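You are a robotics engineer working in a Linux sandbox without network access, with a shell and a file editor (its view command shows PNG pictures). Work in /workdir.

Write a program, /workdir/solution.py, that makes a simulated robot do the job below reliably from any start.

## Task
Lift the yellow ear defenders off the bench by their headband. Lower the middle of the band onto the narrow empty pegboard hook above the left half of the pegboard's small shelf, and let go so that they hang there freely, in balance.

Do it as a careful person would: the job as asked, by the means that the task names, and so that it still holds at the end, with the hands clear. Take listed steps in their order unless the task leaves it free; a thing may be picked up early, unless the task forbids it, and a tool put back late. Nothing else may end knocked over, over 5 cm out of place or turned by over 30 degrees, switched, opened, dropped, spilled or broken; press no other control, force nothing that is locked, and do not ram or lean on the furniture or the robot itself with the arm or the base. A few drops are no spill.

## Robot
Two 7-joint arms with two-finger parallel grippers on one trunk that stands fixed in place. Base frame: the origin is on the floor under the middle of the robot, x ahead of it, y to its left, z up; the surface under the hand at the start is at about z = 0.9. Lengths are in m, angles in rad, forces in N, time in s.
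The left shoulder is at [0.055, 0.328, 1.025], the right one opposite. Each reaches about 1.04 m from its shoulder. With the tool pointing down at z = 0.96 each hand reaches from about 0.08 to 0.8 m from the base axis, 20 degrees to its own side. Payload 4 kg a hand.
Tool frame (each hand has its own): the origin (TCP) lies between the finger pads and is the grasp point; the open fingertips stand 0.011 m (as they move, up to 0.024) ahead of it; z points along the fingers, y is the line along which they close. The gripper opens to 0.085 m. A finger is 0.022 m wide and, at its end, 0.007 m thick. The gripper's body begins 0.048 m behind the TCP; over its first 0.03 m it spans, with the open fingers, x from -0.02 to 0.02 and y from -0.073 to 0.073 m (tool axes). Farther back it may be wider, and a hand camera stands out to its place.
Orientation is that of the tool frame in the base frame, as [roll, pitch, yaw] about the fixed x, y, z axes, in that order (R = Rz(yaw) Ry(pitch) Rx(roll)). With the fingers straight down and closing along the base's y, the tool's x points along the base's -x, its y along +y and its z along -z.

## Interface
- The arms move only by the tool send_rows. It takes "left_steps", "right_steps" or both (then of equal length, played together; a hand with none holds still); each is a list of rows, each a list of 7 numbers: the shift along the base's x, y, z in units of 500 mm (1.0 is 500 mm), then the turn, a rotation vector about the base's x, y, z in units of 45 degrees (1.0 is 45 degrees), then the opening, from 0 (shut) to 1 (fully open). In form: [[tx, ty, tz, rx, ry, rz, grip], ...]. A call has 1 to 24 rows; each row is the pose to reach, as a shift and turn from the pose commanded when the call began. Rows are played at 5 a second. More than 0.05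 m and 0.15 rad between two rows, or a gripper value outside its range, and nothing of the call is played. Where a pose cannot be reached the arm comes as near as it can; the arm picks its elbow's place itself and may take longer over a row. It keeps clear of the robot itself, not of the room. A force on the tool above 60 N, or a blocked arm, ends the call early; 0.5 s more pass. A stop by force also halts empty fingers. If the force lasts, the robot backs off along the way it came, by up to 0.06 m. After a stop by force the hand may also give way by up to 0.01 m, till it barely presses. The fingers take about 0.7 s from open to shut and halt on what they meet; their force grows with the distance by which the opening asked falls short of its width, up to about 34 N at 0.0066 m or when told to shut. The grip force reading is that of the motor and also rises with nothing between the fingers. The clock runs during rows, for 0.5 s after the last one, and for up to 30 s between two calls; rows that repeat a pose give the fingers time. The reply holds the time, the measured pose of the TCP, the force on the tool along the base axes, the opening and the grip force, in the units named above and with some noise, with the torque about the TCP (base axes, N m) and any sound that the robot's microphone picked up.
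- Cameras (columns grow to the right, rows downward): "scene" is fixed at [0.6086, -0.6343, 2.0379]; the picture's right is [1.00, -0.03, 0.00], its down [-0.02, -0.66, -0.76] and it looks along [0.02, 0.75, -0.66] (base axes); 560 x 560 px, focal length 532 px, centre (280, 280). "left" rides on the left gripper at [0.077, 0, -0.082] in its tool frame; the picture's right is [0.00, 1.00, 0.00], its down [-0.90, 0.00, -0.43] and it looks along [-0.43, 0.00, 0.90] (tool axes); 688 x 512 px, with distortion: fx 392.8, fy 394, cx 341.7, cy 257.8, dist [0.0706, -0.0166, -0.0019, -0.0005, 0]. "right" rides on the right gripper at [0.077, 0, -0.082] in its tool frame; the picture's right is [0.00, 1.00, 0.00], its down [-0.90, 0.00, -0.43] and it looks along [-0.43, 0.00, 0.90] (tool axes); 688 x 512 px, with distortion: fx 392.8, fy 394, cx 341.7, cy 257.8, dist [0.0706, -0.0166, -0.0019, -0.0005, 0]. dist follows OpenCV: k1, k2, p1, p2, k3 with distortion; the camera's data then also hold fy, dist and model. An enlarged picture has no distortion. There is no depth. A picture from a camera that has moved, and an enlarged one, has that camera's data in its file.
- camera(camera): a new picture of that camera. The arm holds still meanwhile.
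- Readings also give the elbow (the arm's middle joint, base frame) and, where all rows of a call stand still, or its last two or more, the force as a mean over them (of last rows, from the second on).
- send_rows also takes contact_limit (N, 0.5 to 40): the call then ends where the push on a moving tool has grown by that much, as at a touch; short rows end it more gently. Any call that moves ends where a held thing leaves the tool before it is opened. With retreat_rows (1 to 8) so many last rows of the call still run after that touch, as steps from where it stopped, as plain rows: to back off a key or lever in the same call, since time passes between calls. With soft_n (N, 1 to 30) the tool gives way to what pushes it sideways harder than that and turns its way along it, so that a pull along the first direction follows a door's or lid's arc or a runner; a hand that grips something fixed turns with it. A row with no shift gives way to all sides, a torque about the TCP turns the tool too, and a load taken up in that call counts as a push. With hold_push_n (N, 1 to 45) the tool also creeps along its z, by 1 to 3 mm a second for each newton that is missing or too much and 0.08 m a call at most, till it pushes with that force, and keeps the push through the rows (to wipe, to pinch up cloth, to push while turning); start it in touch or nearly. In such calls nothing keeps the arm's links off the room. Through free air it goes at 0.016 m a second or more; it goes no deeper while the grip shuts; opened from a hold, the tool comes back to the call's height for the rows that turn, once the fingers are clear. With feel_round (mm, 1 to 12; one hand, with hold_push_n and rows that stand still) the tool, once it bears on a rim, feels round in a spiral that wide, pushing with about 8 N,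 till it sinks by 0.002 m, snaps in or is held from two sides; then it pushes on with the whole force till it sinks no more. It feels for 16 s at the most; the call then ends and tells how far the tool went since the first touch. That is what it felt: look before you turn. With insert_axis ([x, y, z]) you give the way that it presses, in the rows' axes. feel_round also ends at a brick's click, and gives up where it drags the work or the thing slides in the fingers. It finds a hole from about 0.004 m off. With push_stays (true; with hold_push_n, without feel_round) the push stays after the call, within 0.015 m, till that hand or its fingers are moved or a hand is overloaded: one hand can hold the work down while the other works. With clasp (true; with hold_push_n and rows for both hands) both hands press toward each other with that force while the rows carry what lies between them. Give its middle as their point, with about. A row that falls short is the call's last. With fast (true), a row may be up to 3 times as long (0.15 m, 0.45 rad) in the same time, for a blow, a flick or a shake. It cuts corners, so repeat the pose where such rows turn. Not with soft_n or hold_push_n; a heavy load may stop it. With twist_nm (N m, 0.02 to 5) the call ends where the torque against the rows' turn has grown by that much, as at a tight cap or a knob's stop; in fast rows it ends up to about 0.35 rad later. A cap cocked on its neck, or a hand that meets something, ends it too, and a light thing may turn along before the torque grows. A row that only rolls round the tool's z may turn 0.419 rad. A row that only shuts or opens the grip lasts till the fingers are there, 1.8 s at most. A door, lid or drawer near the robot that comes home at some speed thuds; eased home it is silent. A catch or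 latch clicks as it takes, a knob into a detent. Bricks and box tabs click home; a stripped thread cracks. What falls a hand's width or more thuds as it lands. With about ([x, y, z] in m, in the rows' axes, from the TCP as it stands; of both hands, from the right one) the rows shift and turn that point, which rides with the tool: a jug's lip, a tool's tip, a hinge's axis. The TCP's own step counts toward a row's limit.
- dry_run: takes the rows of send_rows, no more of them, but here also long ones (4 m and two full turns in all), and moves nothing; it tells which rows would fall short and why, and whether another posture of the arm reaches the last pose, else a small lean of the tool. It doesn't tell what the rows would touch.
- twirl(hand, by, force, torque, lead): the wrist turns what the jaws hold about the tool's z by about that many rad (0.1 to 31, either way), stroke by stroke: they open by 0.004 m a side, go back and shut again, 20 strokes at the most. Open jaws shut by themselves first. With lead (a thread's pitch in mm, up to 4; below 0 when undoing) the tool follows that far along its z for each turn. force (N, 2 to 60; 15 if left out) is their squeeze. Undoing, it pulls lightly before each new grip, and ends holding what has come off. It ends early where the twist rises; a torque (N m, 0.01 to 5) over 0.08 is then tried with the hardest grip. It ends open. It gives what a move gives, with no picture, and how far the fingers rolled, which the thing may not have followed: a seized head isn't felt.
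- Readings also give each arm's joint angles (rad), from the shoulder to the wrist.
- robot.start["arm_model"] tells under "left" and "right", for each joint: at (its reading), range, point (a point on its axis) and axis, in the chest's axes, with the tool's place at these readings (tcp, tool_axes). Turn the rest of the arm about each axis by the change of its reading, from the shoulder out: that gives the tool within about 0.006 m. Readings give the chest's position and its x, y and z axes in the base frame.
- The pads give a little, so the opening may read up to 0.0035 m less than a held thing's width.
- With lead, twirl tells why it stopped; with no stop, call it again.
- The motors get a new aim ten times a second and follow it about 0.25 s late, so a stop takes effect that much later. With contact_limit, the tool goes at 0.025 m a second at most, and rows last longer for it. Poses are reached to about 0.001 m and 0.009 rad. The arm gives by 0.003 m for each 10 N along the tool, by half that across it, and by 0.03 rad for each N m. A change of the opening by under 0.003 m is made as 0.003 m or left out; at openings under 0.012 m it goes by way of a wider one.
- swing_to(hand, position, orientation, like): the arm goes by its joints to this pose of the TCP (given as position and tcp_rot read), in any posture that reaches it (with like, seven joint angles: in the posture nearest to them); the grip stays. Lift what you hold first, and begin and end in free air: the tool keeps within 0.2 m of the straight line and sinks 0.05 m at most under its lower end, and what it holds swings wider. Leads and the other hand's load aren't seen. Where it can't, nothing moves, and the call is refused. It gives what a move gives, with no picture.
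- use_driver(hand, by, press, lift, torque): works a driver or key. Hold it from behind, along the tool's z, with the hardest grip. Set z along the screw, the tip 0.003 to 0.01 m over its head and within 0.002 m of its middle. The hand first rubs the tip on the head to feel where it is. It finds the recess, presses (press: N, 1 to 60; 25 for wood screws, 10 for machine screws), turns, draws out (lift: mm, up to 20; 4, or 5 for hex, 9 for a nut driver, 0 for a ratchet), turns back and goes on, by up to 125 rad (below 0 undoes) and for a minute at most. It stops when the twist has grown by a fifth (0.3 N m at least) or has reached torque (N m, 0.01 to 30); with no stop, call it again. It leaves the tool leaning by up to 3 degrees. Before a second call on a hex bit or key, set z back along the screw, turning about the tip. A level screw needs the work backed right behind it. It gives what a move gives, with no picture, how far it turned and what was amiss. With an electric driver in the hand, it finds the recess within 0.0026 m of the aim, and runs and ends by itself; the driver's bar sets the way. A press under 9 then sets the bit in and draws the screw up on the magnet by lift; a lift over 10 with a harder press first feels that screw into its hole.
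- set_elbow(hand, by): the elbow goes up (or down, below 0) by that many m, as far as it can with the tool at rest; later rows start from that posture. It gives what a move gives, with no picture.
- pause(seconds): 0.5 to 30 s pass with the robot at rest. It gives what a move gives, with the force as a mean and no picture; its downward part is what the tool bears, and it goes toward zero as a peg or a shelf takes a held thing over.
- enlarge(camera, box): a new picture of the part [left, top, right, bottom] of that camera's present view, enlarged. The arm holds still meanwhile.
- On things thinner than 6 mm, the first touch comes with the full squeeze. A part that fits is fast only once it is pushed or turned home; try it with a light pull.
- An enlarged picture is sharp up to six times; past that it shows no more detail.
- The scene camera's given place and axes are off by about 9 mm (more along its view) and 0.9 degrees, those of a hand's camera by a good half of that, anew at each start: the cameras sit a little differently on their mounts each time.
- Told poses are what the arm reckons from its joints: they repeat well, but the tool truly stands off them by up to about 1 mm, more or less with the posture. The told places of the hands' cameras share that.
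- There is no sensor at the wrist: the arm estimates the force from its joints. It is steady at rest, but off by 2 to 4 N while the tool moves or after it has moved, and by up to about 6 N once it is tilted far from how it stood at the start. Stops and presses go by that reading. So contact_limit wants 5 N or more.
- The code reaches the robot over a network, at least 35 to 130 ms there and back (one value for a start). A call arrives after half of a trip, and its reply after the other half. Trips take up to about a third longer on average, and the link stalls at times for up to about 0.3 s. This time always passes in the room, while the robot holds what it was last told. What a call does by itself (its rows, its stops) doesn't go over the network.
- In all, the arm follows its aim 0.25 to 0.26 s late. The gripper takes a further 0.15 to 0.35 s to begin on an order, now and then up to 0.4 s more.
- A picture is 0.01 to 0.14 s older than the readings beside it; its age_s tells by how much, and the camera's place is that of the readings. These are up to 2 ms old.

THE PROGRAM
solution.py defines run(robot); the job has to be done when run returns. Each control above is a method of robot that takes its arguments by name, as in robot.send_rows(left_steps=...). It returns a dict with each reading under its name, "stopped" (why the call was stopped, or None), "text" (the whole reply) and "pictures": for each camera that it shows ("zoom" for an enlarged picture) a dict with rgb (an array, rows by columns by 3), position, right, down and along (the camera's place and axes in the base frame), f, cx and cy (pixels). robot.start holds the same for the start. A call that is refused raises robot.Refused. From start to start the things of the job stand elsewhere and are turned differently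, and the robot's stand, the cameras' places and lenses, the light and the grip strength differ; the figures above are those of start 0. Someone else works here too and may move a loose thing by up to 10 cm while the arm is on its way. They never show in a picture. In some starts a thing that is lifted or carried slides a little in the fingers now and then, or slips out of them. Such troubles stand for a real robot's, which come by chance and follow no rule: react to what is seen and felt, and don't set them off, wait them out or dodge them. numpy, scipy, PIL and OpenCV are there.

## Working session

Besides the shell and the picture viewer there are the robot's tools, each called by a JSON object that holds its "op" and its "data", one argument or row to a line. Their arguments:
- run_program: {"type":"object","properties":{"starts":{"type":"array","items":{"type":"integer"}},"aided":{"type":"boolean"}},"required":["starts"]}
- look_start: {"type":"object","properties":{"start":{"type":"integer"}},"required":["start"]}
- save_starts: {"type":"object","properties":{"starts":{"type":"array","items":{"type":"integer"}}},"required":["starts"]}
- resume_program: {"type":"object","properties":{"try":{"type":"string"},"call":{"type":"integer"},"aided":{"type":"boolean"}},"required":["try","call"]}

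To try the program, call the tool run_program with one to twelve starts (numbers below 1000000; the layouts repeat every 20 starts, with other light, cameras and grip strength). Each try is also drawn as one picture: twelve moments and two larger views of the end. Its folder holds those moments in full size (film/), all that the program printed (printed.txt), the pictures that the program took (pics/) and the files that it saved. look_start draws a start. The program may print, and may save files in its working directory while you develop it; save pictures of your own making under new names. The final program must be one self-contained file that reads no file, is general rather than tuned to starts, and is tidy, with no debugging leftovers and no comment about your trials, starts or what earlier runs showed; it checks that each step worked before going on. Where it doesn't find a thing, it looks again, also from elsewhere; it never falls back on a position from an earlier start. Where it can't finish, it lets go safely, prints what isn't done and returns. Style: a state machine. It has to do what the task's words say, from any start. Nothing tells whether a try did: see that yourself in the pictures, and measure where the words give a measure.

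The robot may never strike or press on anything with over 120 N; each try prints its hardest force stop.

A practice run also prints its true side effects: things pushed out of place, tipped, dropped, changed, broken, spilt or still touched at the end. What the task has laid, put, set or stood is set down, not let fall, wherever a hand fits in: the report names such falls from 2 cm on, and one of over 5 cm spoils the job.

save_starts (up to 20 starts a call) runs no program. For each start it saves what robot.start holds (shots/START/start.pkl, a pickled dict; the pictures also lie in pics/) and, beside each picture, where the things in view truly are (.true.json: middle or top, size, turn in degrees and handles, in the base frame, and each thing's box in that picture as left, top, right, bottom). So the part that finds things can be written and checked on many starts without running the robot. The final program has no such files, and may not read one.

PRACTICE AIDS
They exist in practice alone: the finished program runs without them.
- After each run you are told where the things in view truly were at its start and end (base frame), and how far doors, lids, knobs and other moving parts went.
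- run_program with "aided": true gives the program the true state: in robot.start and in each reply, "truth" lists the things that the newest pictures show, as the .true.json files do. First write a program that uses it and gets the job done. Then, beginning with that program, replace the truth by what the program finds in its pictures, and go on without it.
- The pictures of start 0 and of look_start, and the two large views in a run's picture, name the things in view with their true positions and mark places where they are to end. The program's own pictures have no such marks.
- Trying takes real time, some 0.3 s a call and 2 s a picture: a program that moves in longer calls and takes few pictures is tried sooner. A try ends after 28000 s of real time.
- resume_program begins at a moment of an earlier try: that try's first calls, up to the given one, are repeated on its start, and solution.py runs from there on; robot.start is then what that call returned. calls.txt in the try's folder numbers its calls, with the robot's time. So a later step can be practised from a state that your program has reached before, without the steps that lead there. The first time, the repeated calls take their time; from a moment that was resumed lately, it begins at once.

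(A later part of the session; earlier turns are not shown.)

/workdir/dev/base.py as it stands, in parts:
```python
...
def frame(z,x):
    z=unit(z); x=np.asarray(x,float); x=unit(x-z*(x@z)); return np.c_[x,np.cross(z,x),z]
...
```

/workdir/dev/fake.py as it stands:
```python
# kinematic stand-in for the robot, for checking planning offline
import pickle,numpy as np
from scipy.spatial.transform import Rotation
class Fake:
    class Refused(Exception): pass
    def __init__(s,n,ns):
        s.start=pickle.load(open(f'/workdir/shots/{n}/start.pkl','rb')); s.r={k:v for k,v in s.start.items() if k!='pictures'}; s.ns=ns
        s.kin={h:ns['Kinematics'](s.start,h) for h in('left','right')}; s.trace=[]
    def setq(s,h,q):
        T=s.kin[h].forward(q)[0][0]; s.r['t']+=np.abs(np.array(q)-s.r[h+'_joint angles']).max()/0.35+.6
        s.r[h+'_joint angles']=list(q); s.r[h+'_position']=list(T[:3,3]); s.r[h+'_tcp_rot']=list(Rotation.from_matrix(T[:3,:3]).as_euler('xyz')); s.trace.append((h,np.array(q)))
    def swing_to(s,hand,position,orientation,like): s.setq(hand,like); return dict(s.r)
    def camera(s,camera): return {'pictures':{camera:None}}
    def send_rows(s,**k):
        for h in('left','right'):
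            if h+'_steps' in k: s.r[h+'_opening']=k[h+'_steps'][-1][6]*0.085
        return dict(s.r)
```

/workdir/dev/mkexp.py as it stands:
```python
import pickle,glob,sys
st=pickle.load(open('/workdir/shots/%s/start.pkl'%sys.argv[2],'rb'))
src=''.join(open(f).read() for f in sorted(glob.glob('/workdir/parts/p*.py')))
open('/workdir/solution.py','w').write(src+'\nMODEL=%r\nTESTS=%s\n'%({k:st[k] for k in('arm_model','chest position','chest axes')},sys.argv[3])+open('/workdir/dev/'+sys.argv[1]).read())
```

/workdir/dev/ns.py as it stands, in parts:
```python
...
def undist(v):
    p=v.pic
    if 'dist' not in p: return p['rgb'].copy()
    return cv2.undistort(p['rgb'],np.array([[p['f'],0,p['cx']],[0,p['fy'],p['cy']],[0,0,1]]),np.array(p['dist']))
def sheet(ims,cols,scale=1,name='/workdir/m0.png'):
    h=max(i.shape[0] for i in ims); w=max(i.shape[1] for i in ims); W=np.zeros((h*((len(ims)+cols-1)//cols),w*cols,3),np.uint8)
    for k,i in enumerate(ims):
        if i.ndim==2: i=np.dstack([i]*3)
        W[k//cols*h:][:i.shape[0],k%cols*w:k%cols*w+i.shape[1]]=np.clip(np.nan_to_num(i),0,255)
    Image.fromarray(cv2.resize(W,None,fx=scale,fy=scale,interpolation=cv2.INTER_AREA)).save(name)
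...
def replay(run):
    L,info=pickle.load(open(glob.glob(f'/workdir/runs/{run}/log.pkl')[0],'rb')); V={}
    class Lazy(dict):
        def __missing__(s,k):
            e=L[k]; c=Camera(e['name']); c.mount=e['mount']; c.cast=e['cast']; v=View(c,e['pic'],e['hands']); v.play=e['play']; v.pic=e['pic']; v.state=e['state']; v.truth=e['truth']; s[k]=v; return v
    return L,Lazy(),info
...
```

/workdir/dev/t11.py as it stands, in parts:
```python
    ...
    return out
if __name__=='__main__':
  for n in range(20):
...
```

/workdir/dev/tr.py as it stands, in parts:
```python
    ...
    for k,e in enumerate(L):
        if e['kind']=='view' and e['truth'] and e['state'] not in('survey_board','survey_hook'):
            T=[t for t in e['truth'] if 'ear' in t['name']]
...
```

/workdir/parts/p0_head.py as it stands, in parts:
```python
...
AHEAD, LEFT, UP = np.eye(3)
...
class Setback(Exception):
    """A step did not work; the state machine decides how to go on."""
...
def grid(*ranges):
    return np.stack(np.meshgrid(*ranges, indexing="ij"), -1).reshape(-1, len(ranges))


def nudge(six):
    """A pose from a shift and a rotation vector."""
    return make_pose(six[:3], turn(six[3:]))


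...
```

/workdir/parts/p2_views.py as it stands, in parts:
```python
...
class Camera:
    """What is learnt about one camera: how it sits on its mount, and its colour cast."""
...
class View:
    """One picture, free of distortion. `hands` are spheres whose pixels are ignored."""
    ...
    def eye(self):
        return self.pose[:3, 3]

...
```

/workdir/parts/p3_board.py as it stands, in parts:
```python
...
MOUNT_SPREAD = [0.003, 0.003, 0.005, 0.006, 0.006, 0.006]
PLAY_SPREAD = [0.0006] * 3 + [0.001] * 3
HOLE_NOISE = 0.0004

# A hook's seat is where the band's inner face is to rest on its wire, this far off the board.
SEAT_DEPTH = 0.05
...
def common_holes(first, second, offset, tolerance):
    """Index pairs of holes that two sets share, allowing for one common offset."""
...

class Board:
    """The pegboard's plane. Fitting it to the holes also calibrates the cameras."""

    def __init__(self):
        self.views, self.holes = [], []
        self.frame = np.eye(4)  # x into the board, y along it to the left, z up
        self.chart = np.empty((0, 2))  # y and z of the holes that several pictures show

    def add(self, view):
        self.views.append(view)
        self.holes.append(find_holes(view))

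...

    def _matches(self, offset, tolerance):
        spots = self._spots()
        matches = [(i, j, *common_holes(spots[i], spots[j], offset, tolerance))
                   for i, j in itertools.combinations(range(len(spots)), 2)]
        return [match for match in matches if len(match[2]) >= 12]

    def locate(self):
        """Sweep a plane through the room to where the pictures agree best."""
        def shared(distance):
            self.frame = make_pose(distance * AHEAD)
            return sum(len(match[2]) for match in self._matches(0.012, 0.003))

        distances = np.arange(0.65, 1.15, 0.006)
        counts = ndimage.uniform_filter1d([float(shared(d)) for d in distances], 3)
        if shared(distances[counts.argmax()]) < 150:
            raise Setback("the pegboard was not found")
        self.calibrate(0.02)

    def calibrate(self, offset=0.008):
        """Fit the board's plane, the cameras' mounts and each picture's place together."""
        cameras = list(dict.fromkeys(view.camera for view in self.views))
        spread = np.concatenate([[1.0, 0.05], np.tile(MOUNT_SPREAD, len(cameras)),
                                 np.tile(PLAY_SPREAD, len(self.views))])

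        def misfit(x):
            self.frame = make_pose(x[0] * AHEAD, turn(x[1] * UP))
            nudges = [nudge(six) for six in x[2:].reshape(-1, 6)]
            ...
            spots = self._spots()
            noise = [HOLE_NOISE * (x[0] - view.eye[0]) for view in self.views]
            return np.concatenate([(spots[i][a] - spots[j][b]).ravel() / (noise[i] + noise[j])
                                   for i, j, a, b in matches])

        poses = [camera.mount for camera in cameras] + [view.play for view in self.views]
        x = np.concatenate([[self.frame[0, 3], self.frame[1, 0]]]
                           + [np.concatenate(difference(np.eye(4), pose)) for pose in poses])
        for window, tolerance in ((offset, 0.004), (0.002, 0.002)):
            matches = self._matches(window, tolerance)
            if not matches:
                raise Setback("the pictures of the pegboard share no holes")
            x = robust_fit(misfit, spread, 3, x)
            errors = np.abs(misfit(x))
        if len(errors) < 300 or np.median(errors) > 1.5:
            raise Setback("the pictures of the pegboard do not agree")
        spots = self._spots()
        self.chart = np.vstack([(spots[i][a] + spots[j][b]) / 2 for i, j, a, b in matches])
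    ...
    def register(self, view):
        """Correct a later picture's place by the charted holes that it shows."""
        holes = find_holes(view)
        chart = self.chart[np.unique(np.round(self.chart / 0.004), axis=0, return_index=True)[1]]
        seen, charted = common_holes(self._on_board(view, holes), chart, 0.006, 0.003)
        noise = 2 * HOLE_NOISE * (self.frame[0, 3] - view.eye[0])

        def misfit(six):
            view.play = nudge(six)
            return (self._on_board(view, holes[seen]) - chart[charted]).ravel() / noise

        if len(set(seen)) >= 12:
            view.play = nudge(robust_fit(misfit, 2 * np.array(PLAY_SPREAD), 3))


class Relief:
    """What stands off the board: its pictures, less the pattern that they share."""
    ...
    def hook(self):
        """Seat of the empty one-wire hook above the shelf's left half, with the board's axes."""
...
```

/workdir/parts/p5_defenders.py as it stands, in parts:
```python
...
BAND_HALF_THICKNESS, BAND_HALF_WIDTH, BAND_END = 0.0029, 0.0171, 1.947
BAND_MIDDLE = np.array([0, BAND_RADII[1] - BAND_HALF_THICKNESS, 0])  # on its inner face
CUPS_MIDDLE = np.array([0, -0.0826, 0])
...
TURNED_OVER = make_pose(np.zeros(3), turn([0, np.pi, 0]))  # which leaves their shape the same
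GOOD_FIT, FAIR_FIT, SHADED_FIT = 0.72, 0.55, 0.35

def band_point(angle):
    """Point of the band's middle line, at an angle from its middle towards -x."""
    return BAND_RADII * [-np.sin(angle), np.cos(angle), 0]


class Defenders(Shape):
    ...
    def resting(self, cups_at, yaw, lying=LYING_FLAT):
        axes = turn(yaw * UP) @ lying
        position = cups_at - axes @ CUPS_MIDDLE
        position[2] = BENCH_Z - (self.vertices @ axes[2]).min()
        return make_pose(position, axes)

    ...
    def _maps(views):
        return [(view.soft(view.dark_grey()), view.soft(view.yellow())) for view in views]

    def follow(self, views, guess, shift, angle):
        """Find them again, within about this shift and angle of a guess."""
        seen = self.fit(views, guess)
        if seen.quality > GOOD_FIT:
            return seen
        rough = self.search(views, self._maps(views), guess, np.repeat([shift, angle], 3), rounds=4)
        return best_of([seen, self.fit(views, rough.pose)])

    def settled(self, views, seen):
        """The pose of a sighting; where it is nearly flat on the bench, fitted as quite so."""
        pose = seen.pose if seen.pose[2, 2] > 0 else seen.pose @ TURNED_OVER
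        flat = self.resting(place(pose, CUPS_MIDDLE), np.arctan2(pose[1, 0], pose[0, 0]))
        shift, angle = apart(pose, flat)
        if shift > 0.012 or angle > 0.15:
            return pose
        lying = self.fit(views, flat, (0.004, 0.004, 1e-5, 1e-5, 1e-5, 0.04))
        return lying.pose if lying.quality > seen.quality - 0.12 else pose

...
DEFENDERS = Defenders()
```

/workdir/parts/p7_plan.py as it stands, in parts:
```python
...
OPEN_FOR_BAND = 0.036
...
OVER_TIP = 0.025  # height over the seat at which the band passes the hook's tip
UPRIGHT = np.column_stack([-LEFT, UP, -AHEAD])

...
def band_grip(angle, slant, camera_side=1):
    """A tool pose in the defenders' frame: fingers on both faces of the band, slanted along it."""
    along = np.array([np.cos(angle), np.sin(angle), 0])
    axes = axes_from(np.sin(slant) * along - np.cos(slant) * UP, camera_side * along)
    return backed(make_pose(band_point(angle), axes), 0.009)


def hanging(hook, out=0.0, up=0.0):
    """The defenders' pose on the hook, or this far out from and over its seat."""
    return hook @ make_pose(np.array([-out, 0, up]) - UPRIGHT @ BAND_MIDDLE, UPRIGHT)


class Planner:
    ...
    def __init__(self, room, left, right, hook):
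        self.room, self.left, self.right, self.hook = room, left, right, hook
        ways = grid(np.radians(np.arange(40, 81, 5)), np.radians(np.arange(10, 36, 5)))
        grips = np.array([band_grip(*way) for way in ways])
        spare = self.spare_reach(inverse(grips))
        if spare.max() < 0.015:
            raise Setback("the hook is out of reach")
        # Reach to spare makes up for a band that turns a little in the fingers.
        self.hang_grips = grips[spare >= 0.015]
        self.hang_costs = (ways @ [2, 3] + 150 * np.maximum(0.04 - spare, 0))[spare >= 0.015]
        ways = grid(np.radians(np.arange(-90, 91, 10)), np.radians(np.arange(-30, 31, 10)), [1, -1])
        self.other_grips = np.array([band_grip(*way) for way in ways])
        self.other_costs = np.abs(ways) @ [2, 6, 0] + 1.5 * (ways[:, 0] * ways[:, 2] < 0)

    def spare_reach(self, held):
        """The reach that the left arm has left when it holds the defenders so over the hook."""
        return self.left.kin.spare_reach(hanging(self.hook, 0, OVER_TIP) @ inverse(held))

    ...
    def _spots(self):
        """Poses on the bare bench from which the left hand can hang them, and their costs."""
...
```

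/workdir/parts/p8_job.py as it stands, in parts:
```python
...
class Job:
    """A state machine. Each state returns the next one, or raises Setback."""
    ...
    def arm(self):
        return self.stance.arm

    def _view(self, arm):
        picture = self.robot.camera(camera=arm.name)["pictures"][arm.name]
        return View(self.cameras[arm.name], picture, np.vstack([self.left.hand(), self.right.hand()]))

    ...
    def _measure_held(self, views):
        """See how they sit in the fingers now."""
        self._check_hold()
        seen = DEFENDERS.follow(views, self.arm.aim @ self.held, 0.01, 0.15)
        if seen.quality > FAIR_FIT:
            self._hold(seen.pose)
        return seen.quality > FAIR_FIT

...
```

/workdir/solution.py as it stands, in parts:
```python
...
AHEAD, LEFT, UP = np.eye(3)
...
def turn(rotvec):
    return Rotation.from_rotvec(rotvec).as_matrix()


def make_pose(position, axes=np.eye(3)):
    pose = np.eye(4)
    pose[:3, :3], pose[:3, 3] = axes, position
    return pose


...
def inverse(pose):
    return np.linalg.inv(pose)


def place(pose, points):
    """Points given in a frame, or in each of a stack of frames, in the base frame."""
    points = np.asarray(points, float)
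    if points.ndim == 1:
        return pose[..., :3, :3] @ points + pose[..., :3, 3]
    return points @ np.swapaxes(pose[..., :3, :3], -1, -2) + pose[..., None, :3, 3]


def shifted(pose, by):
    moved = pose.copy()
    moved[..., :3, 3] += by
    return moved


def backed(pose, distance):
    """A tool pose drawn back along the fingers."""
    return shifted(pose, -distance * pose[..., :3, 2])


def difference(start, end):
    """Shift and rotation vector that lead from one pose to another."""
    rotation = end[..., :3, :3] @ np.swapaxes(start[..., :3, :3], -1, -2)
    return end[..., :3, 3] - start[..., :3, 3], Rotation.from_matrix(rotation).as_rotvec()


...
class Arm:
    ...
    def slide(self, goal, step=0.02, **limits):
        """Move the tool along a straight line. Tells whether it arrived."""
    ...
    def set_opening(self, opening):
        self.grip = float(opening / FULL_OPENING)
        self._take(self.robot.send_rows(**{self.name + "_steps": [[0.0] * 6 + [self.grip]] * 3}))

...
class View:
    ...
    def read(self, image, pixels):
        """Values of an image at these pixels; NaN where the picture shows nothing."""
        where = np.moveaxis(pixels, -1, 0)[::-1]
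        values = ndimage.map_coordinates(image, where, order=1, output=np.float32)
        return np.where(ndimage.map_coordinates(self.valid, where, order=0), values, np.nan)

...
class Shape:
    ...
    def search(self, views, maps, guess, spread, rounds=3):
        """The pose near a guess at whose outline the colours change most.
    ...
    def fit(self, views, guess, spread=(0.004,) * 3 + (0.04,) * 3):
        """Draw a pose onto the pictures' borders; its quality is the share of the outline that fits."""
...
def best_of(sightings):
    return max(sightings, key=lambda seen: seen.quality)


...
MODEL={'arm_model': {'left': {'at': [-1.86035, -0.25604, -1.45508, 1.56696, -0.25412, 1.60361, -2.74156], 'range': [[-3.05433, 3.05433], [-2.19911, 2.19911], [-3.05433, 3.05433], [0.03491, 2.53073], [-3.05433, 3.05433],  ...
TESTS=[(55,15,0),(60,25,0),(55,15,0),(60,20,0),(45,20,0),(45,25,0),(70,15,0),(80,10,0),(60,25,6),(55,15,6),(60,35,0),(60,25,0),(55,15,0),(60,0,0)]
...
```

```bash
cd /workdir; python - <<'E'
def rep(p,a,b):
    s=open(p).read(); assert s.count(a)==1,(p,a,s.count(a)); open(p,'w').write(s.replace(a,b))
rep('parts/p5_defenders.py','''    def settled(self, views, seen):''','''    def follow_held(self, views, guess, tool):
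        """Find them in a hand, in which they may have turned about the line between the pads."""
        best = self.fit(views, guess)
        if best.quality > GOOD_FIT:
            return best
        pinch = backed(tool, -GRIP_DEPTH)
        turned = [pinch @ make_pose(np.zeros(3), turn(angle * LEFT)) @ inverse(pinch) @ guess
                  for angle in (0, 0.15, -0.15, 0.3, -0.3, 0.45, -0.45, 0.6, -0.6)]
        maps = self._maps(views)
        rough = [self.search(views, maps, pose, np.repeat([0.005, 0.06], 3)) for pose in turned]
        for start in sorted(rough, key=lambda seen: -seen.quality)[:3]:
            best = best_of([best, self.fit(views, start.pose)])
        return best

    def settled(self, views, seen):''')
rep('parts/p5_defenders.py',"GOOD_FIT, FAIR_FIT, SHADED","GRIP_DEPTH = 0.009  # from the TCP to the middle line of a band in the fingers\nGOOD_FIT, FAIR_FIT, SHADED")
rep('parts/p7_plan.py',"axes), 0.009)","axes), GRIP_DEPTH)")
rep('parts/p8_job.py',"DEFENDERS.follow(views, self.arm.aim @ self.held, 0.01, 0.15)","DEFENDERS.follow_held(views, self.arm.aim @ self.held, self.arm.aim)")
E
cat > dev/exp1.py <<'E'

def run(robot):
    for k,v in MODEL.items(): robot.start.setdefault(k,v)
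    J=Job(robot); a=J.left; hook=make_pose([.828,.064,1.607])
    a.set_opening(OPEN_FOR_BAND)
    def truth():
        return [t for t in robot.camera(camera='left')['truth'] if 'ear' in t['name']][0]
    def lying(t):
        P=DEFENDERS.resting(np.zeros(3),np.radians(t['yaw'])); P[:2,3]+=(np.array(t['handles'][0])-place(P,band_point(0)))[:2]; return P
    home=shifted(lying(truth()),[0,-0.01,0])
    spare=lambda held: round(1000*float(a.kin.spare_reach(hanging(hook,0,OVER_TIP)@inverse(held))))
    for phi,b in TESTS:
        body=lying(truth()); g=band_grip(np.radians(phi),np.radians(b)); tool=body@g
        ok=a.slide(backed(tool,0.06)) and a.slide(tool,contact_limit=10)
        a.set_opening(0); o1=a.opening
        a.slide(shifted(tool,0.07*UP),step=0.012)
        seen=DEFENDERS.follow_held([J._view(a)],a.aim@inverse(g),a.aim); held=inverse(a.aim)@seen.pose
        d=difference(inverse(g),held)[1]
        print(phi,b,'' if ok else 'X',round(o1*1000,1),round(a.opening*1000,1),'q%.2f'%seen.quality,np.degrees(d).round().astype(int),spare(inverse(g)),spare(held))
        if seen.quality<0.6: held=inverse(g)
        a.slide(shifted(home,0.03*UP)@inverse(held)); a.slide(shifted(home,0.002*UP)@inverse(held),step=0.008); a.set_opening(OPEN_FOR_BAND); a.slide(backed(a.aim,0.07),step=0.015)
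E
python dev/mkexp.py exp1.py 2 "[(p,b) for b,ps in ((15,range(50,91,5)),(22,range(90,34,-5)),(30,range(35,86,5))) for p in ps]"; python -m py_compile solution.py
```

```text
(no output)
```

{"op": "resume_program", "data": {
  "try": "007_start2",
  "call": 87,
  "aided": true
}}

```text
start 2: the program ran to its end; ended at 649 s after 322 calls; force stops 0; side effects: none; picture: runs/009_start2/film.png
truly, at the start (base frame, m): ear defenders middle [0.637, -0.034, 0.941], turned -139.0 degrees; bottom second west pegboard hook top [0.828, 0.064, 1.603], turned -90.0 degrees; copper rivet middle [0.351, 0.322, 0.908], turned 90.0 degrees; copper rivet middle [0.35, 0.361, 0.908], turned 90.0 degrees; parts tray middle [0.33, 0.32, 0.909], turned -90.0 degrees; copper rivet middle [0.351, 0.28, 0.908], turned 90.0 degrees; rope length middle [0.43, -0.32, 0.905]; copper rivet middle [0.309, 0.318, 0.908], turned 90.0 degrees; copper rivet middle [0.309, 0.361, 0.908], turned 90.0 degrees; copper rivet middle [0.308, 0.281, 0.908], turned 90.0 degrees; rope length middle [0.29, -0.32, 0.905]; rivet press ram middle [0.55, 0.16, 1.079], slid to -0.0 (shut 0.0, open 0.066); rope end sealer power switch middle [0.57, -0.212, 0.945], turned to -0.0 degrees (shut 0.0, open 90.0); salt-crusted hinge middle [0.37, 0.54, 0.914], turned -90.0 degrees; rivet press lever middle [0.605, 0.16, 1.263], turned to -0.0 degrees (shut 0.0, open 76.0); leather strap middle [0.328, 0.07, 0.902], turned -92.0 degrees
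truly, at the end (base frame, m): ear defenders middle [0.474, -0.061, 0.941], turned -10.0 degrees; bottom second west pegboard hook top [0.828, 0.064, 1.603], turned -90.0 degrees; leather strap middle [0.328, 0.07, 0.902], turned -92.0 degrees; rope length middle [0.43, -0.32, 0.905]; rope end sealer power switch middle [0.57, -0.212, 0.945], turned to -0.0 degrees (shut 0.0, open 90.0); rope length middle [0.29, -0.32, 0.905]; rivet press ram middle [0.55, 0.16, 1.079], slid to -0.0 (shut 0.0, open 0.066); rivet press lever middle [0.605, 0.16, 1.263], turned to -0.0 degrees (shut 0.0, open 76.0); frame bench fourth drawer middle [0.386, -0.5, 0.774], slid to 0.0 (shut 0.0, open 0.32); hand brush middle [0.815, -0.05, 0.939], turned -90.0 degrees; bench vice jaw middle [0.309, -0.7, 0.976], slid to -0.0 (shut -0.02, open 0.031); steel backing block middle [0.76, -0.46, 0.945], turned -90.0 degrees
truly, parts that move: rivet press ram slides from 0 (shut) to 66 (open) mm: -0 at the start, -0 to -0 on the way, -0 at the end; rope end sealer power switch turns from 0 (shut) to 90 (open) degrees: -0 at the start, -0 to -0 on the way, -0 at the end; rivet press lever turns from 0 (shut) to 76 (open) degrees: -0 at the start, -0 to -0 on the way, -0 at the end; frame bench fourth drawer slides from 0 (shut) to 320 (open) mm: 0 at the start, 0 to 0 on the way, 0 at the end; bench vice jaw slides from -20 (shut) to 31 (open) mm: -0 at the start, -0 to -0 on the way, -0 at the end
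50 15  12.0 12.0 q0.95 [ 2  2 -3] 5 -6
55 15  12.4 12.0 q0.91 [ 3  3 -5] 10 -5
60 15  12.0 11.3 q0.94 [ 3  7 -5] 15 -13
65 15  12.4 11.5 q0.89 [ 3  7 -2] 19 -9
70 15  11.5 11.5 q0.89 [ 2  2 -1] 23 15
75 15  11.3 10.8 q0.97 [2 9 3] 27 -8
80 15  10.3 10.3 q0.90 [2 1 4] 29 26
85 15  10.3 10.3 q0.92 [2 1 2] 31 27
90 15  9.9 10.3 q0.84 [2 1 2] 33 31
90 22  9.9 10.3 q0.88 [1 1 1] 49 47
85 22  10.8 10.8 q0.88 [0 1 2] 48 48
80 22  10.8 10.8 q0.83 [1 2 3] 47 43
75 22  12.0 10.8 q0.92 [ 2 17  3] 45 -10
70 22  12.4 11.3 q0.94 [ 1 17  2] 42 -13
65 22  12.9 11.5 q0.87 [ 3 11 -5] 38 2
60 22  12.4 11.5 q0.86 [ 4  9 -4] 34 5
55 22  12.9 12.0 q0.85 [ 3  3 -3] 28 17
50 22  12.0 12.0 q0.92 [ 3  3 -3] 22 9
45 22  11.5 11.5 q0.93 [ 3  3 -2] 16 2
40 22  11.3 11.3 q0.93 [1 1 2] 8 0
35 22  12.0 11.5 q0.91 [1 1 5] 1 -7
35 30  12.0 12.0 q0.92 [1 4 3] 10 -1
40 30  11.3 11.3 q0.93 [1 3 2] 19 9
45 30  11.5 12.0 q0.85 [ 2  3 -1] 27 16
50 30  12.9 12.4 q0.89 [ 3  4 -1] 35 23
55 30  13.1 12.4 q0.86 [ 4  5 -3] 42 25
60 30  13.6 12.0 q0.83 [ 4 16 -5] 47 9
65 30  13.6 11.5 q0.87 [ 4 24 -7] 52 -18
70 30  13.1 12.4 q0.87 [1 8 1] 56 43
75 30  12.9 12.4 q0.94 [1 4 1] 58 53
80 30  11.5 11.3 q0.86 [1 6 4] 60 54
85 30  11.3 11.3 q0.95 [1 2 0] 60 55
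```

```bash
cd /workdir; python - <<'E'
p='parts/p7_plan.py'; s=open(p).read()
a=s.index("        ways = grid(np.radians(np.arange(40, 81"); b=s.index("    def spare_reach")
s=s[:a]+'''        grips, costs = band_grips([45, 50, 80, 85, 90], range(10, 36, 5), [1])
        spare = self.spare_reach(inverse(grips))
        if spare.max() < LEAST_SPARE:
            raise Setback("the hook is out of reach")
        self.hang_grips = grips[spare >= LEAST_SPARE]
        self.hang_costs = (costs + 150 * np.maximum(2 * LEAST_SPARE - spare, 0))[spare >= LEAST_SPARE]
        self.other_grips, self.other_costs = band_grips(range(-90, 91, 10), range(-30, 31, 10), [1, -1])

'''+s[b:]
s=s.replace('''def hanging(hook''','''def band_grips(angles, slants, camera_sides):
    """All grips with these angles and slants, in degrees, and their costs.

    The pads hold best on the band's flats, and the camera should have the cups in view.
    """
    ways = grid(np.radians(angles), np.radians(slants), camera_sides)
    angle, slant, side = ways.T
    off_flat = np.abs(angle - BAND_FLATS_EVERY * np.round(angle / BAND_FLATS_EVERY))
    return np.array([band_grip(*way) for way in ways]), 8 * off_flat + 3 * np.abs(slant) + angle * side / 2


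def hanging(hook''')
s=s.replace("UPRIGHT = np.c","LEAST_SPARE = 0.02  # reach to spare at the hook, for a band that turns a little in the fingers\nUPRIGHT = np.c")
open(p,'w').write(s)
p='parts/p5_defenders.py'; s=open(p).read()
s=s.replace("BAND_MIDDLE = ","BAND_FLATS_EVERY = 0.77\nBAND_MIDDLE = ",1)
open(p,'w').write(s)
E
cd dev; python t11.py | cut -c1-190
cat > t15.py <<'E'
from ns import *
import sys
def redo(run,verbose=True):
    L,V,info=replay(run); cams={h:Camera(h) for h in('left','right')}; B=Board(); out=[]
    for st in ('survey_board','survey_hook'):
        for e in L:
            if e['kind']=='view' and e['state']==st: v=View(cams[e['name']],e['pic'],e['hands']); v.pic=e['pic']; B.add(v)
        B.locate() if st=='survey_board' else B.calibrate()
        print(run,st,len(B.views),B.frame[0,3].round(4),B.frame[1,0].round(4),[len(h) for h in B.holes],{h:(np.concatenate(difference(np.eye(4),c.mount))*1000).round(1).tolist() for h,c in cams.items()})
        if verbose: print('   ',[(i,j,len(a)) for i,j,a,b in B._matches(.002,.002)])
    return B
if __name__=='__main__':
    B=redo('007_start6'); print([(v.camera.name,v.eye.round(2).tolist()) for v in B.views]); sheet([undist(v) for v in B.views],3,0.6)
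    for n in (0,2,3): redo(f'007_start{n}',False)
E
python t15.py
```

```text
0 102.0 l(-90, 0, 1) c-1.5 gap0.045 cpu1.0 t15 | put [ 0.52 -0.06] 0 cpu1.7 t8 | l(85, 20, 1) c1.8 gap0.085 cpu0.1 t12 | carry cpu0.4 t7 [ 0.7  0.2  0.2  1.3  2.   0.5 -1.9] | [True]
1 80.0 l(-90, 10, 1) c-0.7 gap0.040 cpu0.7 t15 | put [ 0.52 -0.04] 150 cpu1.7 t6 | l(90, 25, 1) c3.4 gap0.039 cpu0.1 t13 | carry cpu0.0 t9 [ 0.5  0.2 -0.1  1.4 -0.9 -0.7  1. ] | [True]
2 -139.0 l(90, 25, 1) c5.9 gap0.031 cpu0.1 t19 | carry cpu0.4 t9 [ 0.5  0.2 -0.1  1.4 -0.9 -0.7  1. ] | [True]
3 55.0 r(90, 0, -1) c-1.5 gap0.039 cpu0.9 t15 | put [ 0.52 -0.06] 0 cpu1.8 t4 | l(85, 20, 1) c2.3 gap0.085 cpu0.2 t12 | carry cpu0.6 t7 [-1.7 -0.5 -1.5  1.3  0.1 -0.1 -0.6] | [True]
4 -135.0 l(90, 25, 1) c4.7 gap0.036 cpu0.1 t19 | carry cpu0.4 t9 [ 0.8  0.2  0.3  1.4 -0.9 -0.7  1. ] | [True]
5 -13.0 l(85, 30, 1) c8.1 gap0.014 cpu0.1 t17 | carry cpu0.4 t8 [ 0.7  0.2  0.2  1.4  2.5  0.7 -2.3] | [True]
6 179.0 l(90, 25, 1) c4.8 gap0.047 cpu0.1 t21 | carry cpu0.4 t9 [ 0.4  0.1 -0.   1.4 -0.8 -0.6  0.9] | [True]
7 4.0 l(85, 20, 1) c1.9 gap0.073 cpu0.2 t16 | carry cpu0.5 t7 [ 0.7  0.2  0.2  1.3  2.   0.5 -1.9] | [True]
8 -49.0 r(-90, -20, 1) c2.7 gap0.055 cpu0.7 t17 | put [ 0.5 -0. ] -30 cpu2.9 t2 | l(90, 15, 1) c0.9 gap0.046 cpu0.2 t14 | carry cpu0.4 t5 [-1.7 -0.4 -1.6  1.3  0.2  0.  -0.6] | [True]
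9 -99.0 l(90, 25, 1) c1.8 gap0.061 cpu0.2 t16 | carry cpu0.4 t7 [ 0.7  0.2  0.2  1.4  2.3  0.7 -2.2] | [True]
10 106.0 r(90, 0, -1) c-1.3 gap0.038 cpu0.8 t15 | put [ 0.52 -0.06] 0 cpu2.1 t8 | l(85, 20, 1) c2.3 gap0.085 cpu0.2 t12 | carry cpu0.6 t7 [-1.7 -0.5 -1.5  1.3  0.1 -0.1 -0.6] | [True]
11 -84.0 l(90, 20, 1) c1.1 gap0.050 cpu0.2 t15 | carry cpu0.5 t7 [ 0.6  0.2  0.   1.3  2.   0.6 -1.9] | [True]
12 172.0 r(-90, 0, 1) c-0.5 gap0.044 cpu0.9 t19 | put [ 0.54 -0.04] -150 cpu2.0 t2 | l(90, 25, 1) c2.5 gap0.057 cpu1.1 t27 | carry cpu0.1 t8 [ 0.6  0.2 -0.   1.4 -0.9 -0.7  1. ] | [True]
13 85.0 l(-90, 0, 1) c-1.4 gap0.041 cpu0.9 t15 | put [ 0.52 -0.06] 0 cpu1.3 t6 | l(85, 20, 1) c1.8 gap0.085 cpu0.1 t12 | carry cpu0.5 t7 [ 0.7  0.2  0.2  1.3  2.   0.5 -1.9] | [True]
14 176.0 r(-90, 0, 1) c-1.4 gap0.057 cpu0.8 t19 | put [ 0.52 -0.02] 180 cpu1.4 t1 | l(90, 25, 1) c2.7 gap0.053 cpu1.0 t26 | carry cpu0.0 t8 [ 0.5  0.2 -0.1  1.4 -0.9 -0.7  1. ] | [True]
15 79.0 l(90, 15, 1) c2.8 gap0.056 cpu0.1 t25 | carry cpu0.4 t15 [ 0.6  0.1  0.2  1.3  1.8  0.5 -1.7] | [True]
16 118.0 r(0, 0, -1) c-1.2 gap0.058 cpu0.7 t15 | put [ 0.52 -0.02] 180 cpu1.3 t5 | l(90, 25, 1) c2.7 gap0.053 cpu0.9 t22 | carry cpu0.0 t8 [ 0.5  0.2 -0.1  1.4 -0.9 -0.7  1. ] | [True]
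17 -116.0 l(90, 20, 1) c1.3 gap0.049 cpu0.1 t16 | carry cpu0.3 t7 [ 0.6  0.2  0.   1.3  2.   0.6 -1.9] | [True]
18 -86.0 l(90, 25, 1) c1.6 gap0.048 cpu0.1 t16 | carry cpu0.4 t7 [ 0.7  0.2  0.2  1.4  2.3  0.7 -2.2] | [True]
19 33.0 l(45, 30, 1) c4.2 gap0.059 cpu0.1 t16 | carry cpu0.3 t8 [ 0.8  0.1  0.6  1.3  0.7 -0.2  0.1] | [True]
007_start6 survey_board 5 0.854 -0.0112 [286, 259, 223, 305, 218] {'left': [-2.7, 4.8, -2.7, 1.8, -2.8, -10.4], 'right': [-10.1, 17.7, -2.6, -0.4, 26.1, -14.7]}
    [(0, 1, 176), (0, 2, 162), (0, 3, 48), (0, 4, 131), (1, 2, 147), (1, 3, 42), (1, 4, 117), (2, 3, 32), (2, 4, 117), (3, 4, 25)]
007_start6 survey_hook 8 0.8679 -0.0006 [286, 259, 223, 305, 218, 178, 103, 130] {'left': [-1.8, 3.0, -3.9, 9.1, -4.0, -0.5], 'right': [-3.6, 5.4, 0.7, -9.8, 9.6, -9.8]}
    [(0, 1, 176), (0, 2, 161), (0, 3, 152), (0, 4, 133), (0, 5, 127), (0, 6, 74), (0, 7, 73), (1, 2, 146), (1, 3, 127), (1, 4, 119), (1, 5, 143), (1, 6, 69), (1, 7, 75), (2, 3, 109), (2, 4, 118), (2, 5, 116), (2, 6, 74), (2, 7, 68), (3, 4, 109), (3, 5, 96), (3, 6, 54), (3, 7, 58), (4, 5, 96), (4, 6, 79), (4, 7, 94), (5, 6, 49), (5, 7, 52), (6, 7, 79)]
[('left', [0.33, 0.3, 1.48]), ('left', [0.33, 0.12, 1.55]), ('left', [0.36, 0.25, 1.66]), ('right', [0.33, -0.31, 1.49]), ('right', [0.36, -0.19, 1.66]), ('left', [0.58, 0.27, 1.61]), ('left', [0.58, 0.07, 1.66]), ('right', [0.56, -0.13, 1.58])]
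007_start0 survey_board 5 0.8768 -0.0016 [308, 271, 247, 303, 225] {'left': [2.2, 3.5, -11.4, 0.7, -4.8, 9.5], 'right': [-0.7, -5.8, -0.1, 1.0, -5.8, -3.2]}
007_start0 survey_hook 8 0.877 -0.0014 [308, 271, 247, 303, 225, 182, 82, 154] {'left': [2.4, 4.3, -13.0, 0.3, -5.1, 9.7], 'right': [-1.2, -5.8, -2.1, 1.1, -5.6, -3.2]}
007_start2 survey_board 5 0.8725 -0.0017 [308, 258, 239, 299, 217] {'left': [0.2, 1.5, -3.2, -0.6, -4.0, 7.4], 'right': [1.7, -3.7, -0.7, 0.9, -1.9, -4.8]}
007_start2 survey_hook 8 0.8766 -0.0011 [308, 258, 239, 299, 217, 198, 90, 154] {'left': [1.0, -0.5, 1.1, -0.5, -3.5, 6.6], 'right': [0.4, -5.7, 3.6, 1.2, -1.5, -6.5]}
007_start3 survey_board 5 0.8786 0.0008 [307, 273, 242, 292, 223] {'left': [3.2, -2.0, -6.8, -6.3, 8.0, -0.3], 'right': [-0.0, 3.3, 1.9, -2.4, -2.1, 10.0]}
007_start3 survey_hook 8 0.8779 0.0011 [307, 273, 242, 292, 223, 189, 86, 152] {'left': [3.7, -1.8, -6.0, -7.6, 8.3, 0.2], 'right': [-0.7, 3.5, 2.9, -2.6, -1.7, 9.7]}
```

View /workdir/m0.png

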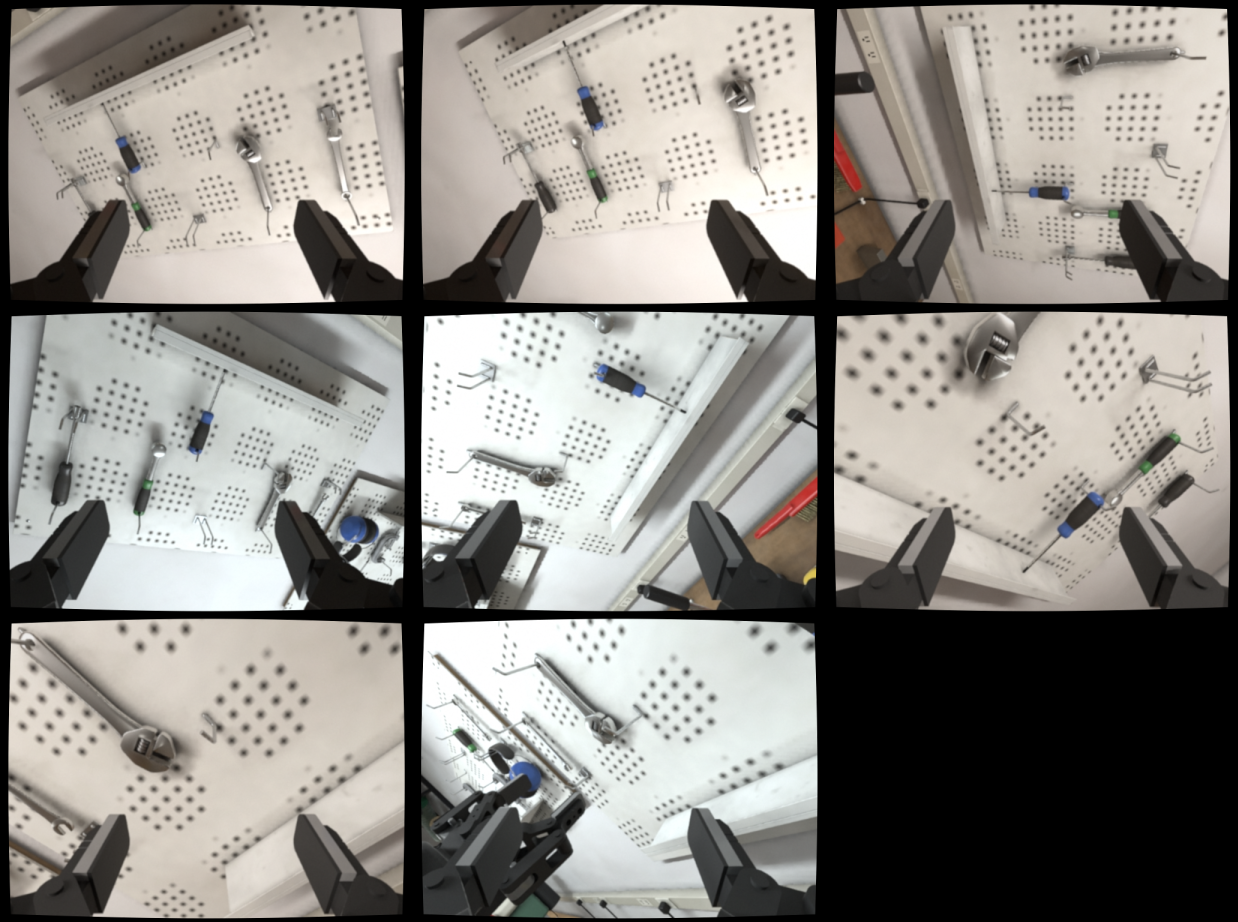

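```bash
cd /workdir/dev; cat > t16.py <<'E'
from t15 import *
L,V,info=replay('007_start6'); cams={h:Camera(h) for h in('left','right')}; B=Board()
for e in L:
    if e['kind']=='view' and e['state']=='survey_board': B.add(View(cams[e['name']],e['pic'],e['hands']))
for d in np.arange(.82,.92,.006):
    B.frame=make_pose(d*AHEAD); print(round(d,3),sum(len(m[2]) for m in B._matches(.012,.003)),end='; ')
print()
B.frame=make_pose(.878*AHEAD); S=B._spots()
for i,j,a,b in B._matches(.02,.004): print(i,j,len(a),((S[i][a]-S[j][b]).mean(0)*1000).round(1))
print('pitch',np.median(cKDTree(S[0]).query(S[0],2)[0][:,1]))
B=redo('007_start6',False)
for k in range(3):
    B.calibrate(); print(B.frame[0,3],{h.name:(np.concatenate(difference(np.eye(4),h.mount))*1000).round(1).tolist() for h in {v.camera for v in B.views}})
print([(np.concatenate(difference(np.eye(4),v.play))*1000).round(1).tolist() for v in B.views])
E
python t16.py
```

```text
0.82 624; 0.826 639; 0.832 651; 0.838 651; 0.844 813; 0.85 823; 0.856 847; 0.862 849; 0.868 900; 0.874 934; 0.88 865; 0.886 823; 0.892 906; 0.898 911; 0.904 852; 0.91 781; 0.916 779; 
0 1 177 [0.9 1.3]
0 2 158 [9.  3.1]
0 3 96 [-4.8 12.6]
0 4 98 [ 9.2 -4.1]
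1 2 145 [8.4 1.7]
1 3 112 [17.8 12. ]
1 4 96 [ 8.9 -5.7]
2 3 77 [12.9  7.7]
2 4 101 [ 1.5 -8. ]
3 4 150 [-11.7 -15.4]
pitch 0.023993000050944867
007_start6 survey_board 5 0.854 -0.0112 [286, 259, 223, 305, 218] {'left': [-2.7, 4.8, -2.7, 1.8, -2.8, -10.4], 'right': [-10.1, 17.7, -2.6, -0.4, 26.1, -14.7]}
007_start6 survey_hook 8 0.8679 -0.0006 [286, 259, 223, 305, 218, 178, 103, 130] {'left': [-1.8, 3.0, -3.9, 9.1, -4.0, -0.5], 'right': [-3.6, 5.4, 0.7, -9.8, 9.6, -9.8]}
0.8675084781744533 {'right': [-3.9, 5.7, 0.8, -9.3, 9.8, -8.8], 'left': [-1.6, 3.0, -3.9, 9.1, -4.6, 0.4]}
0.8675085957539012 {'right': [-3.9, 5.7, 0.8, -9.3, 9.8, -8.8], 'left': [-1.6, 3.0, -3.9, 9.1, -4.6, 0.4]}
0.8675085981344305 {'right': [-3.9, 5.7, 0.8, -9.3, 9.8, -8.8], 'left': [-1.6, 3.0, -3.9, 9.1, -4.6, 0.4]}
[[-0.9, 1.3, 3.1, -0.2, -0.2, 0.1], [2.3, -0.9, 1.6, -1.5, -0.5, 0.0], [-0.5, -1.7, 1.0, -1.0, 0.7, 0.8], [-4.1, -1.5, -3.8, 1.7, 0.8, 0.4], [3.2, 2.6, 2.0, 0.2, 0.6, -0.3], [2.2, -0.1, -2.4, 0.6, 0.7, 0.4], [-3.1, 1.5, -3.4, 2.3, -1.0, -1.2], [0.7, -0.9, 1.8, -2.2, -1.1, -0.4]]
```

```bash
cd /workdir; python - <<'E'
def rep(p,a,b):
    s=open(p).read(); assert s.count(a)==1,(p,a,s.count(a)); open(p,'w').write(s.replace(a,b))
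p='parts/p3_board.py'
rep(p,'''class Board:''','''def same_holes(first, second):
    """The same for pictures that are out of true: their grids are aligned, then their patches."""
    basis = np.column_stack([second, np.ones(len(second))])
    for offset, tolerance in ((0.02, 0.004), (0, 0.004), (0, 0.003), (0.06, 0.0025)):
        mine, theirs = common_holes(first, second, offset, tolerance)
        if len(mine) < FEWEST_HOLES:
            break
        second = basis @ np.linalg.lstsq(basis[theirs], first[mine], rcond=None)[0]
    return mine, theirs


class Board:''')
rep(p,"HOLE_NOISE = 0.0004\n","HOLE_NOISE = 0.0004\nFEWEST_HOLES = 12\n")
rep(p,'''    def _matches(self, offset, tolerance):
        spots = self._spots()
        matches = [(i, j, *common_holes(spots[i], spots[j], offset, tolerance))
                   for i, j in itertools.combinations(range(len(spots)), 2)]
        return [match for match in matches if len(match[2]) >= 12]''','''    def _matches(self, pair_up, *limits):
        spots = self._spots()
        matches = [(i, j, *pair_up(spots[i], spots[j], *limits))
                   for i, j in itertools.combinations(range(len(spots)), 2)]
        return [match for match in matches if len(match[2]) >= FEWEST_HOLES]''')
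rep(p,"self._matches(0.012, 0.003)","self._matches(common_holes, 0.012, 0.003)")
rep(p,"self.calibrate(0.02)","self.calibrate()")
rep(p,"def calibrate(self, offset=0.008):","def calibrate(self):")
rep(p,'''        for window, tolerance in ((offset, 0.004), (0.002, 0.002)):
            matches = self._matches(window, tolerance)''','''        for pairing in ((same_holes,), (common_holes, 0.002, 0.002)):
            matches = self._matches(*pairing)''')
rep(p,"if len(set(seen)) >= 12:","if len(set(seen)) >= FEWEST_HOLES:")
E
cd dev; cat > t15.py <<'E'
from ns import *
import sys
def redo(run,perturb=0,seed=0):
    L,V,info=replay(run); cams={h:Camera(h) for h in('left','right')}; B=Board(); out=[]; rng=np.random.default_rng(seed)
    P={h:nudge(rng.normal(size=6)*MOUNT_SPREAD*perturb) for h in cams}
    for st in ('survey_board','survey_hook'):
        for e in [e for e in L if e['kind']=='view' and e['state']==st]:
            v=View(cams[e['name']],e['pic'],e['hands']); v.told=v.told@P[e['name']]; v.pic=e['pic']; B.add(v)
        t=time.time(); B.locate() if st=='survey_board' else B.calibrate()
        pl=np.array([np.concatenate(difference(np.eye(4),v.play))/PLAY_SPREAD for v in B.views])
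        out.append('x%.4f yaw%.4f play rms %.1f max %.1f cpu %.1f'%(B.frame[0,3],B.frame[1,0],np.sqrt((pl**2).mean()),np.abs(pl).max(),time.time()-t))
    print(run,' | '.join(out),(Relief(B).hook()[:3,3]*1000).round(1))
    return B
if __name__=='__main__':
    for r in sorted(glob.glob('/workdir/runs/00[67]_*')): redo(os.path.basename(r))
    for s in range(8): redo('007_start6',1.0,s)
E
python t15.py
```

```text
006_start0 x0.8764 yaw-0.0014 play rms 0.5 max 0.9 cpu 0.6 | x0.8768 yaw-0.0014 play rms 0.5 max 1.2 cpu 0.5 [ 826.9   62.7 1606.3]
006_start11 x0.8788 yaw-0.0004 play rms 0.3 max 0.7 cpu 0.4 | x0.8794 yaw0.0002 play rms 0.5 max 1.1 cpu 0.4 [ 829.4   64.2 1606.2]
007_start0 x0.8768 yaw-0.0016 play rms 0.5 max 0.9 cpu 0.4 | x0.8770 yaw-0.0014 play rms 0.5 max 1.3 cpu 0.3 [ 827.1   62.9 1606.4]
007_start12 x0.8799 yaw-0.0001 play rms 0.3 max 0.8 cpu 0.4 | x0.8791 yaw-0.0003 play rms 0.5 max 1.2 cpu 0.4 [ 829.1   64.  1606.1]
007_start2 x0.8725 yaw-0.0017 play rms 0.4 max 0.9 cpu 0.4 | x0.8766 yaw-0.0011 play rms 0.6 max 1.4 cpu 0.3 [ 826.7   63.2 1606.8]
007_start3 x0.8787 yaw0.0008 play rms 0.6 max 1.3 cpu 0.4 | x0.8779 yaw0.0011 play rms 1.4 max 5.2 cpu 0.3 [ 827.9   64.  1607.2]
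007_start5 x0.8765 yaw-0.0007 play rms 0.4 max 1.2 cpu 0.6 | x0.8778 yaw-0.0004 play rms 0.7 max 1.9 cpu 0.4 [ 827.8   63.9 1606.2]
007_start6 x0.8811 yaw-0.0016 play rms 0.4 max 1.0 cpu 0.4 | x0.8791 yaw-0.0009 play rms 0.7 max 2.2 cpu 0.3 [ 829.2  114.2 1606.2]
007_start6 x0.8804 yaw-0.0017 play rms 0.4 max 1.0 cpu 0.4 | x0.8790 yaw-0.0009 play rms 0.7 max 2.2 cpu 0.4 [ 829.2  114.2 1606.2]
007_start6 x0.8810 yaw-0.0016 play rms 0.4 max 1.1 cpu 0.5 | x0.8790 yaw-0.0009 play rms 0.7 max 2.3 cpu 0.7 [ 829.1  114.2 1606.3]
007_start6 x0.8809 yaw-0.0015 play rms 0.5 max 1.1 cpu 0.4 | x0.8790 yaw-0.0009 play rms 0.7 max 2.3 cpu 0.3 [ 829.2  114.3 1606.3]
007_start6 x0.8839 yaw-0.0019 play rms 0.5 max 1.1 cpu 0.4 | x0.8792 yaw-0.0010 play rms 0.7 max 2.3 cpu 0.3 [ 829.3  114.2 1606.3]
007_start6 x0.8812 yaw-0.0018 play rms 0.5 max 1.0 cpu 0.4 | x0.8791 yaw-0.0009 play rms 0.7 max 2.3 cpu 0.3 [ 829.2  114.2 1606.3]
007_start6 x0.8827 yaw-0.0015 play rms 0.5 max 0.9 cpu 0.4 | x0.8793 yaw-0.0009 play rms 0.7 max 2.2 cpu 0.4 [ 829.4  114.2 1606.2]
007_start6 x0.8772 yaw-0.0015 play rms 0.5 max 1.0 cpu 0.4 | x0.8787 yaw-0.0009 play rms 0.7 max 2.2 cpu 0.3 [ 828.8  114.3 1606.3]
007_start6 x0.8792 yaw-0.0016 play rms 0.4 max 1.0 cpu 0.4 | x0.8789 yaw-0.0009 play rms 0.7 max 2.2 cpu 0.3 [ 829.   114.3 1606.3]
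```

```bash
cd /workdir/dev; cat > t16.py <<'E'
from t15 import *
for r in ('007_start3','007_start6','007_start5'):
  B=redo(r)
  for v in B.views: print(v.camera.name,(np.concatenate(difference(np.eye(4),v.play))*1000).round(1),v.pic.get('age_s'))
E
python t16.py; sed -n 1,30p ../runs/007_start3/calls.txt | tr '\n' ';'
```

```text
007_start3 x0.8787 yaw0.0008 play rms 0.6 max 1.3 cpu 0.6 | x0.8779 yaw0.0011 play rms 1.4 max 5.2 cpu 0.5 [ 827.9   64.  1607.2]
left [-0.5  0.8 -0.4  1.2  0.9 -0.7] 0.047
left [ 0.2 -0.2 -0.2  2.   0.4 -1.1] 0.029
left [-0.2 -0.1 -0.3 -0.  -1.3 -1.3] 0.04
right [ 0.9  1.1  0.4  0.5 -0.9 -0. ] 0.02
right [-0.3 -0.1 -0.6 -0.1  0.6  0. ] 0.038
left [-1.5  0.   0.4 -0.8 -2.2 -2.1] 0.03
left [ 2.1 -0.6  0.5 -2.6  2.5  5.2] 0.026
right [-0.6 -0.8  0.3 -0.6  0.3  0.3] 0.03
007_start6 x0.8811 yaw-0.0016 play rms 0.4 max 1.0 cpu 0.5 | x0.8791 yaw-0.0009 play rms 0.7 max 2.2 cpu 0.4 [ 829.2  114.2 1606.2]
left [ 0.3  0.1 -0.1  0.6  0.   0.2] 0.047
left [-0.2 -0.3  0.2 -0.9 -0.4  0.1] 0.032
left [-0.   0.3 -0.  -0.6  0.7  0.8] 0.047
right [0.2 0.3 0.1 0.3 1.6 0.9] 0.053
right [ 0.1  0.1 -0.4 -0.1  0.1 -0.1] 0.035
left [-0.5 -0.1  0.2 -1.1  0.3 -0. ] 0.037
left [ 0.3 -0.  -0.3  2.2 -0.9 -1.1] 0.044
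right [-0.1 -0.3  0.3 -0.5 -1.5 -1. ] 0.043
007_start5 x0.8765 yaw-0.0007 play rms 0.4 max 1.2 cpu 0.5 | x0.8778 yaw-0.0004 play rms 0.7 max 1.9 cpu 0.4 [ 827.8   63.9 1606.2]
left [ 0.  -0.1 -0.5 -0.2  0.5 -0.2] 0.105
left [-0.1 -0.3  0.  -0.7  0.3 -0.1] 0.122
left [-0.4 -0.5 -0.1  0.7  0.2 -0.1] 0.101
right [ 0.1  0.8  0.5 -1.9  0.2  0.3] 0.098
right [-0.2 -0.2 -0.3  0.6 -0.2  0.3] 0.124
left [ 0.2  0.4  0.4 -0.7  0.6  0.9] 0.103
left [ 0.2  0.3  0.2  0.9 -1.6 -0.7] 0.117
right [ 0.1 -0.5 -0.2  1.4 -0.3 -0.5] 0.12
1 3.0 s swing_to;2 5.5 s swing_to;3 5.5 s camera;4 8.0 s swing_to;5 8.1 s camera;6 10.5 s swing_to;7 12.8 s swing_to;8 12.9 s camera;9 15.7 s swing_to;10 18.1 s swing_to;11 18.1 s camera;12 20.4 s swing_to;13 22.7 s swing_to;14 22.8 s camera;15 27.0 s swing_to;16 29.7 s swing_to;17 29.8 s camera;18 32.4 s swing_to;19 34.8 s swing_to;20 34.8 s camera;21 37.2 s swing_to;22 39.3 s swing_to;23 41.4 s swing_to;24 43.4 s swing_to;25 43.4 s camera;26 47.4 s swing_to;27 49.8 s swing_to;28 49.8 s camera;29 52.6 s swing_to;30 54.9 s swing_to;
```

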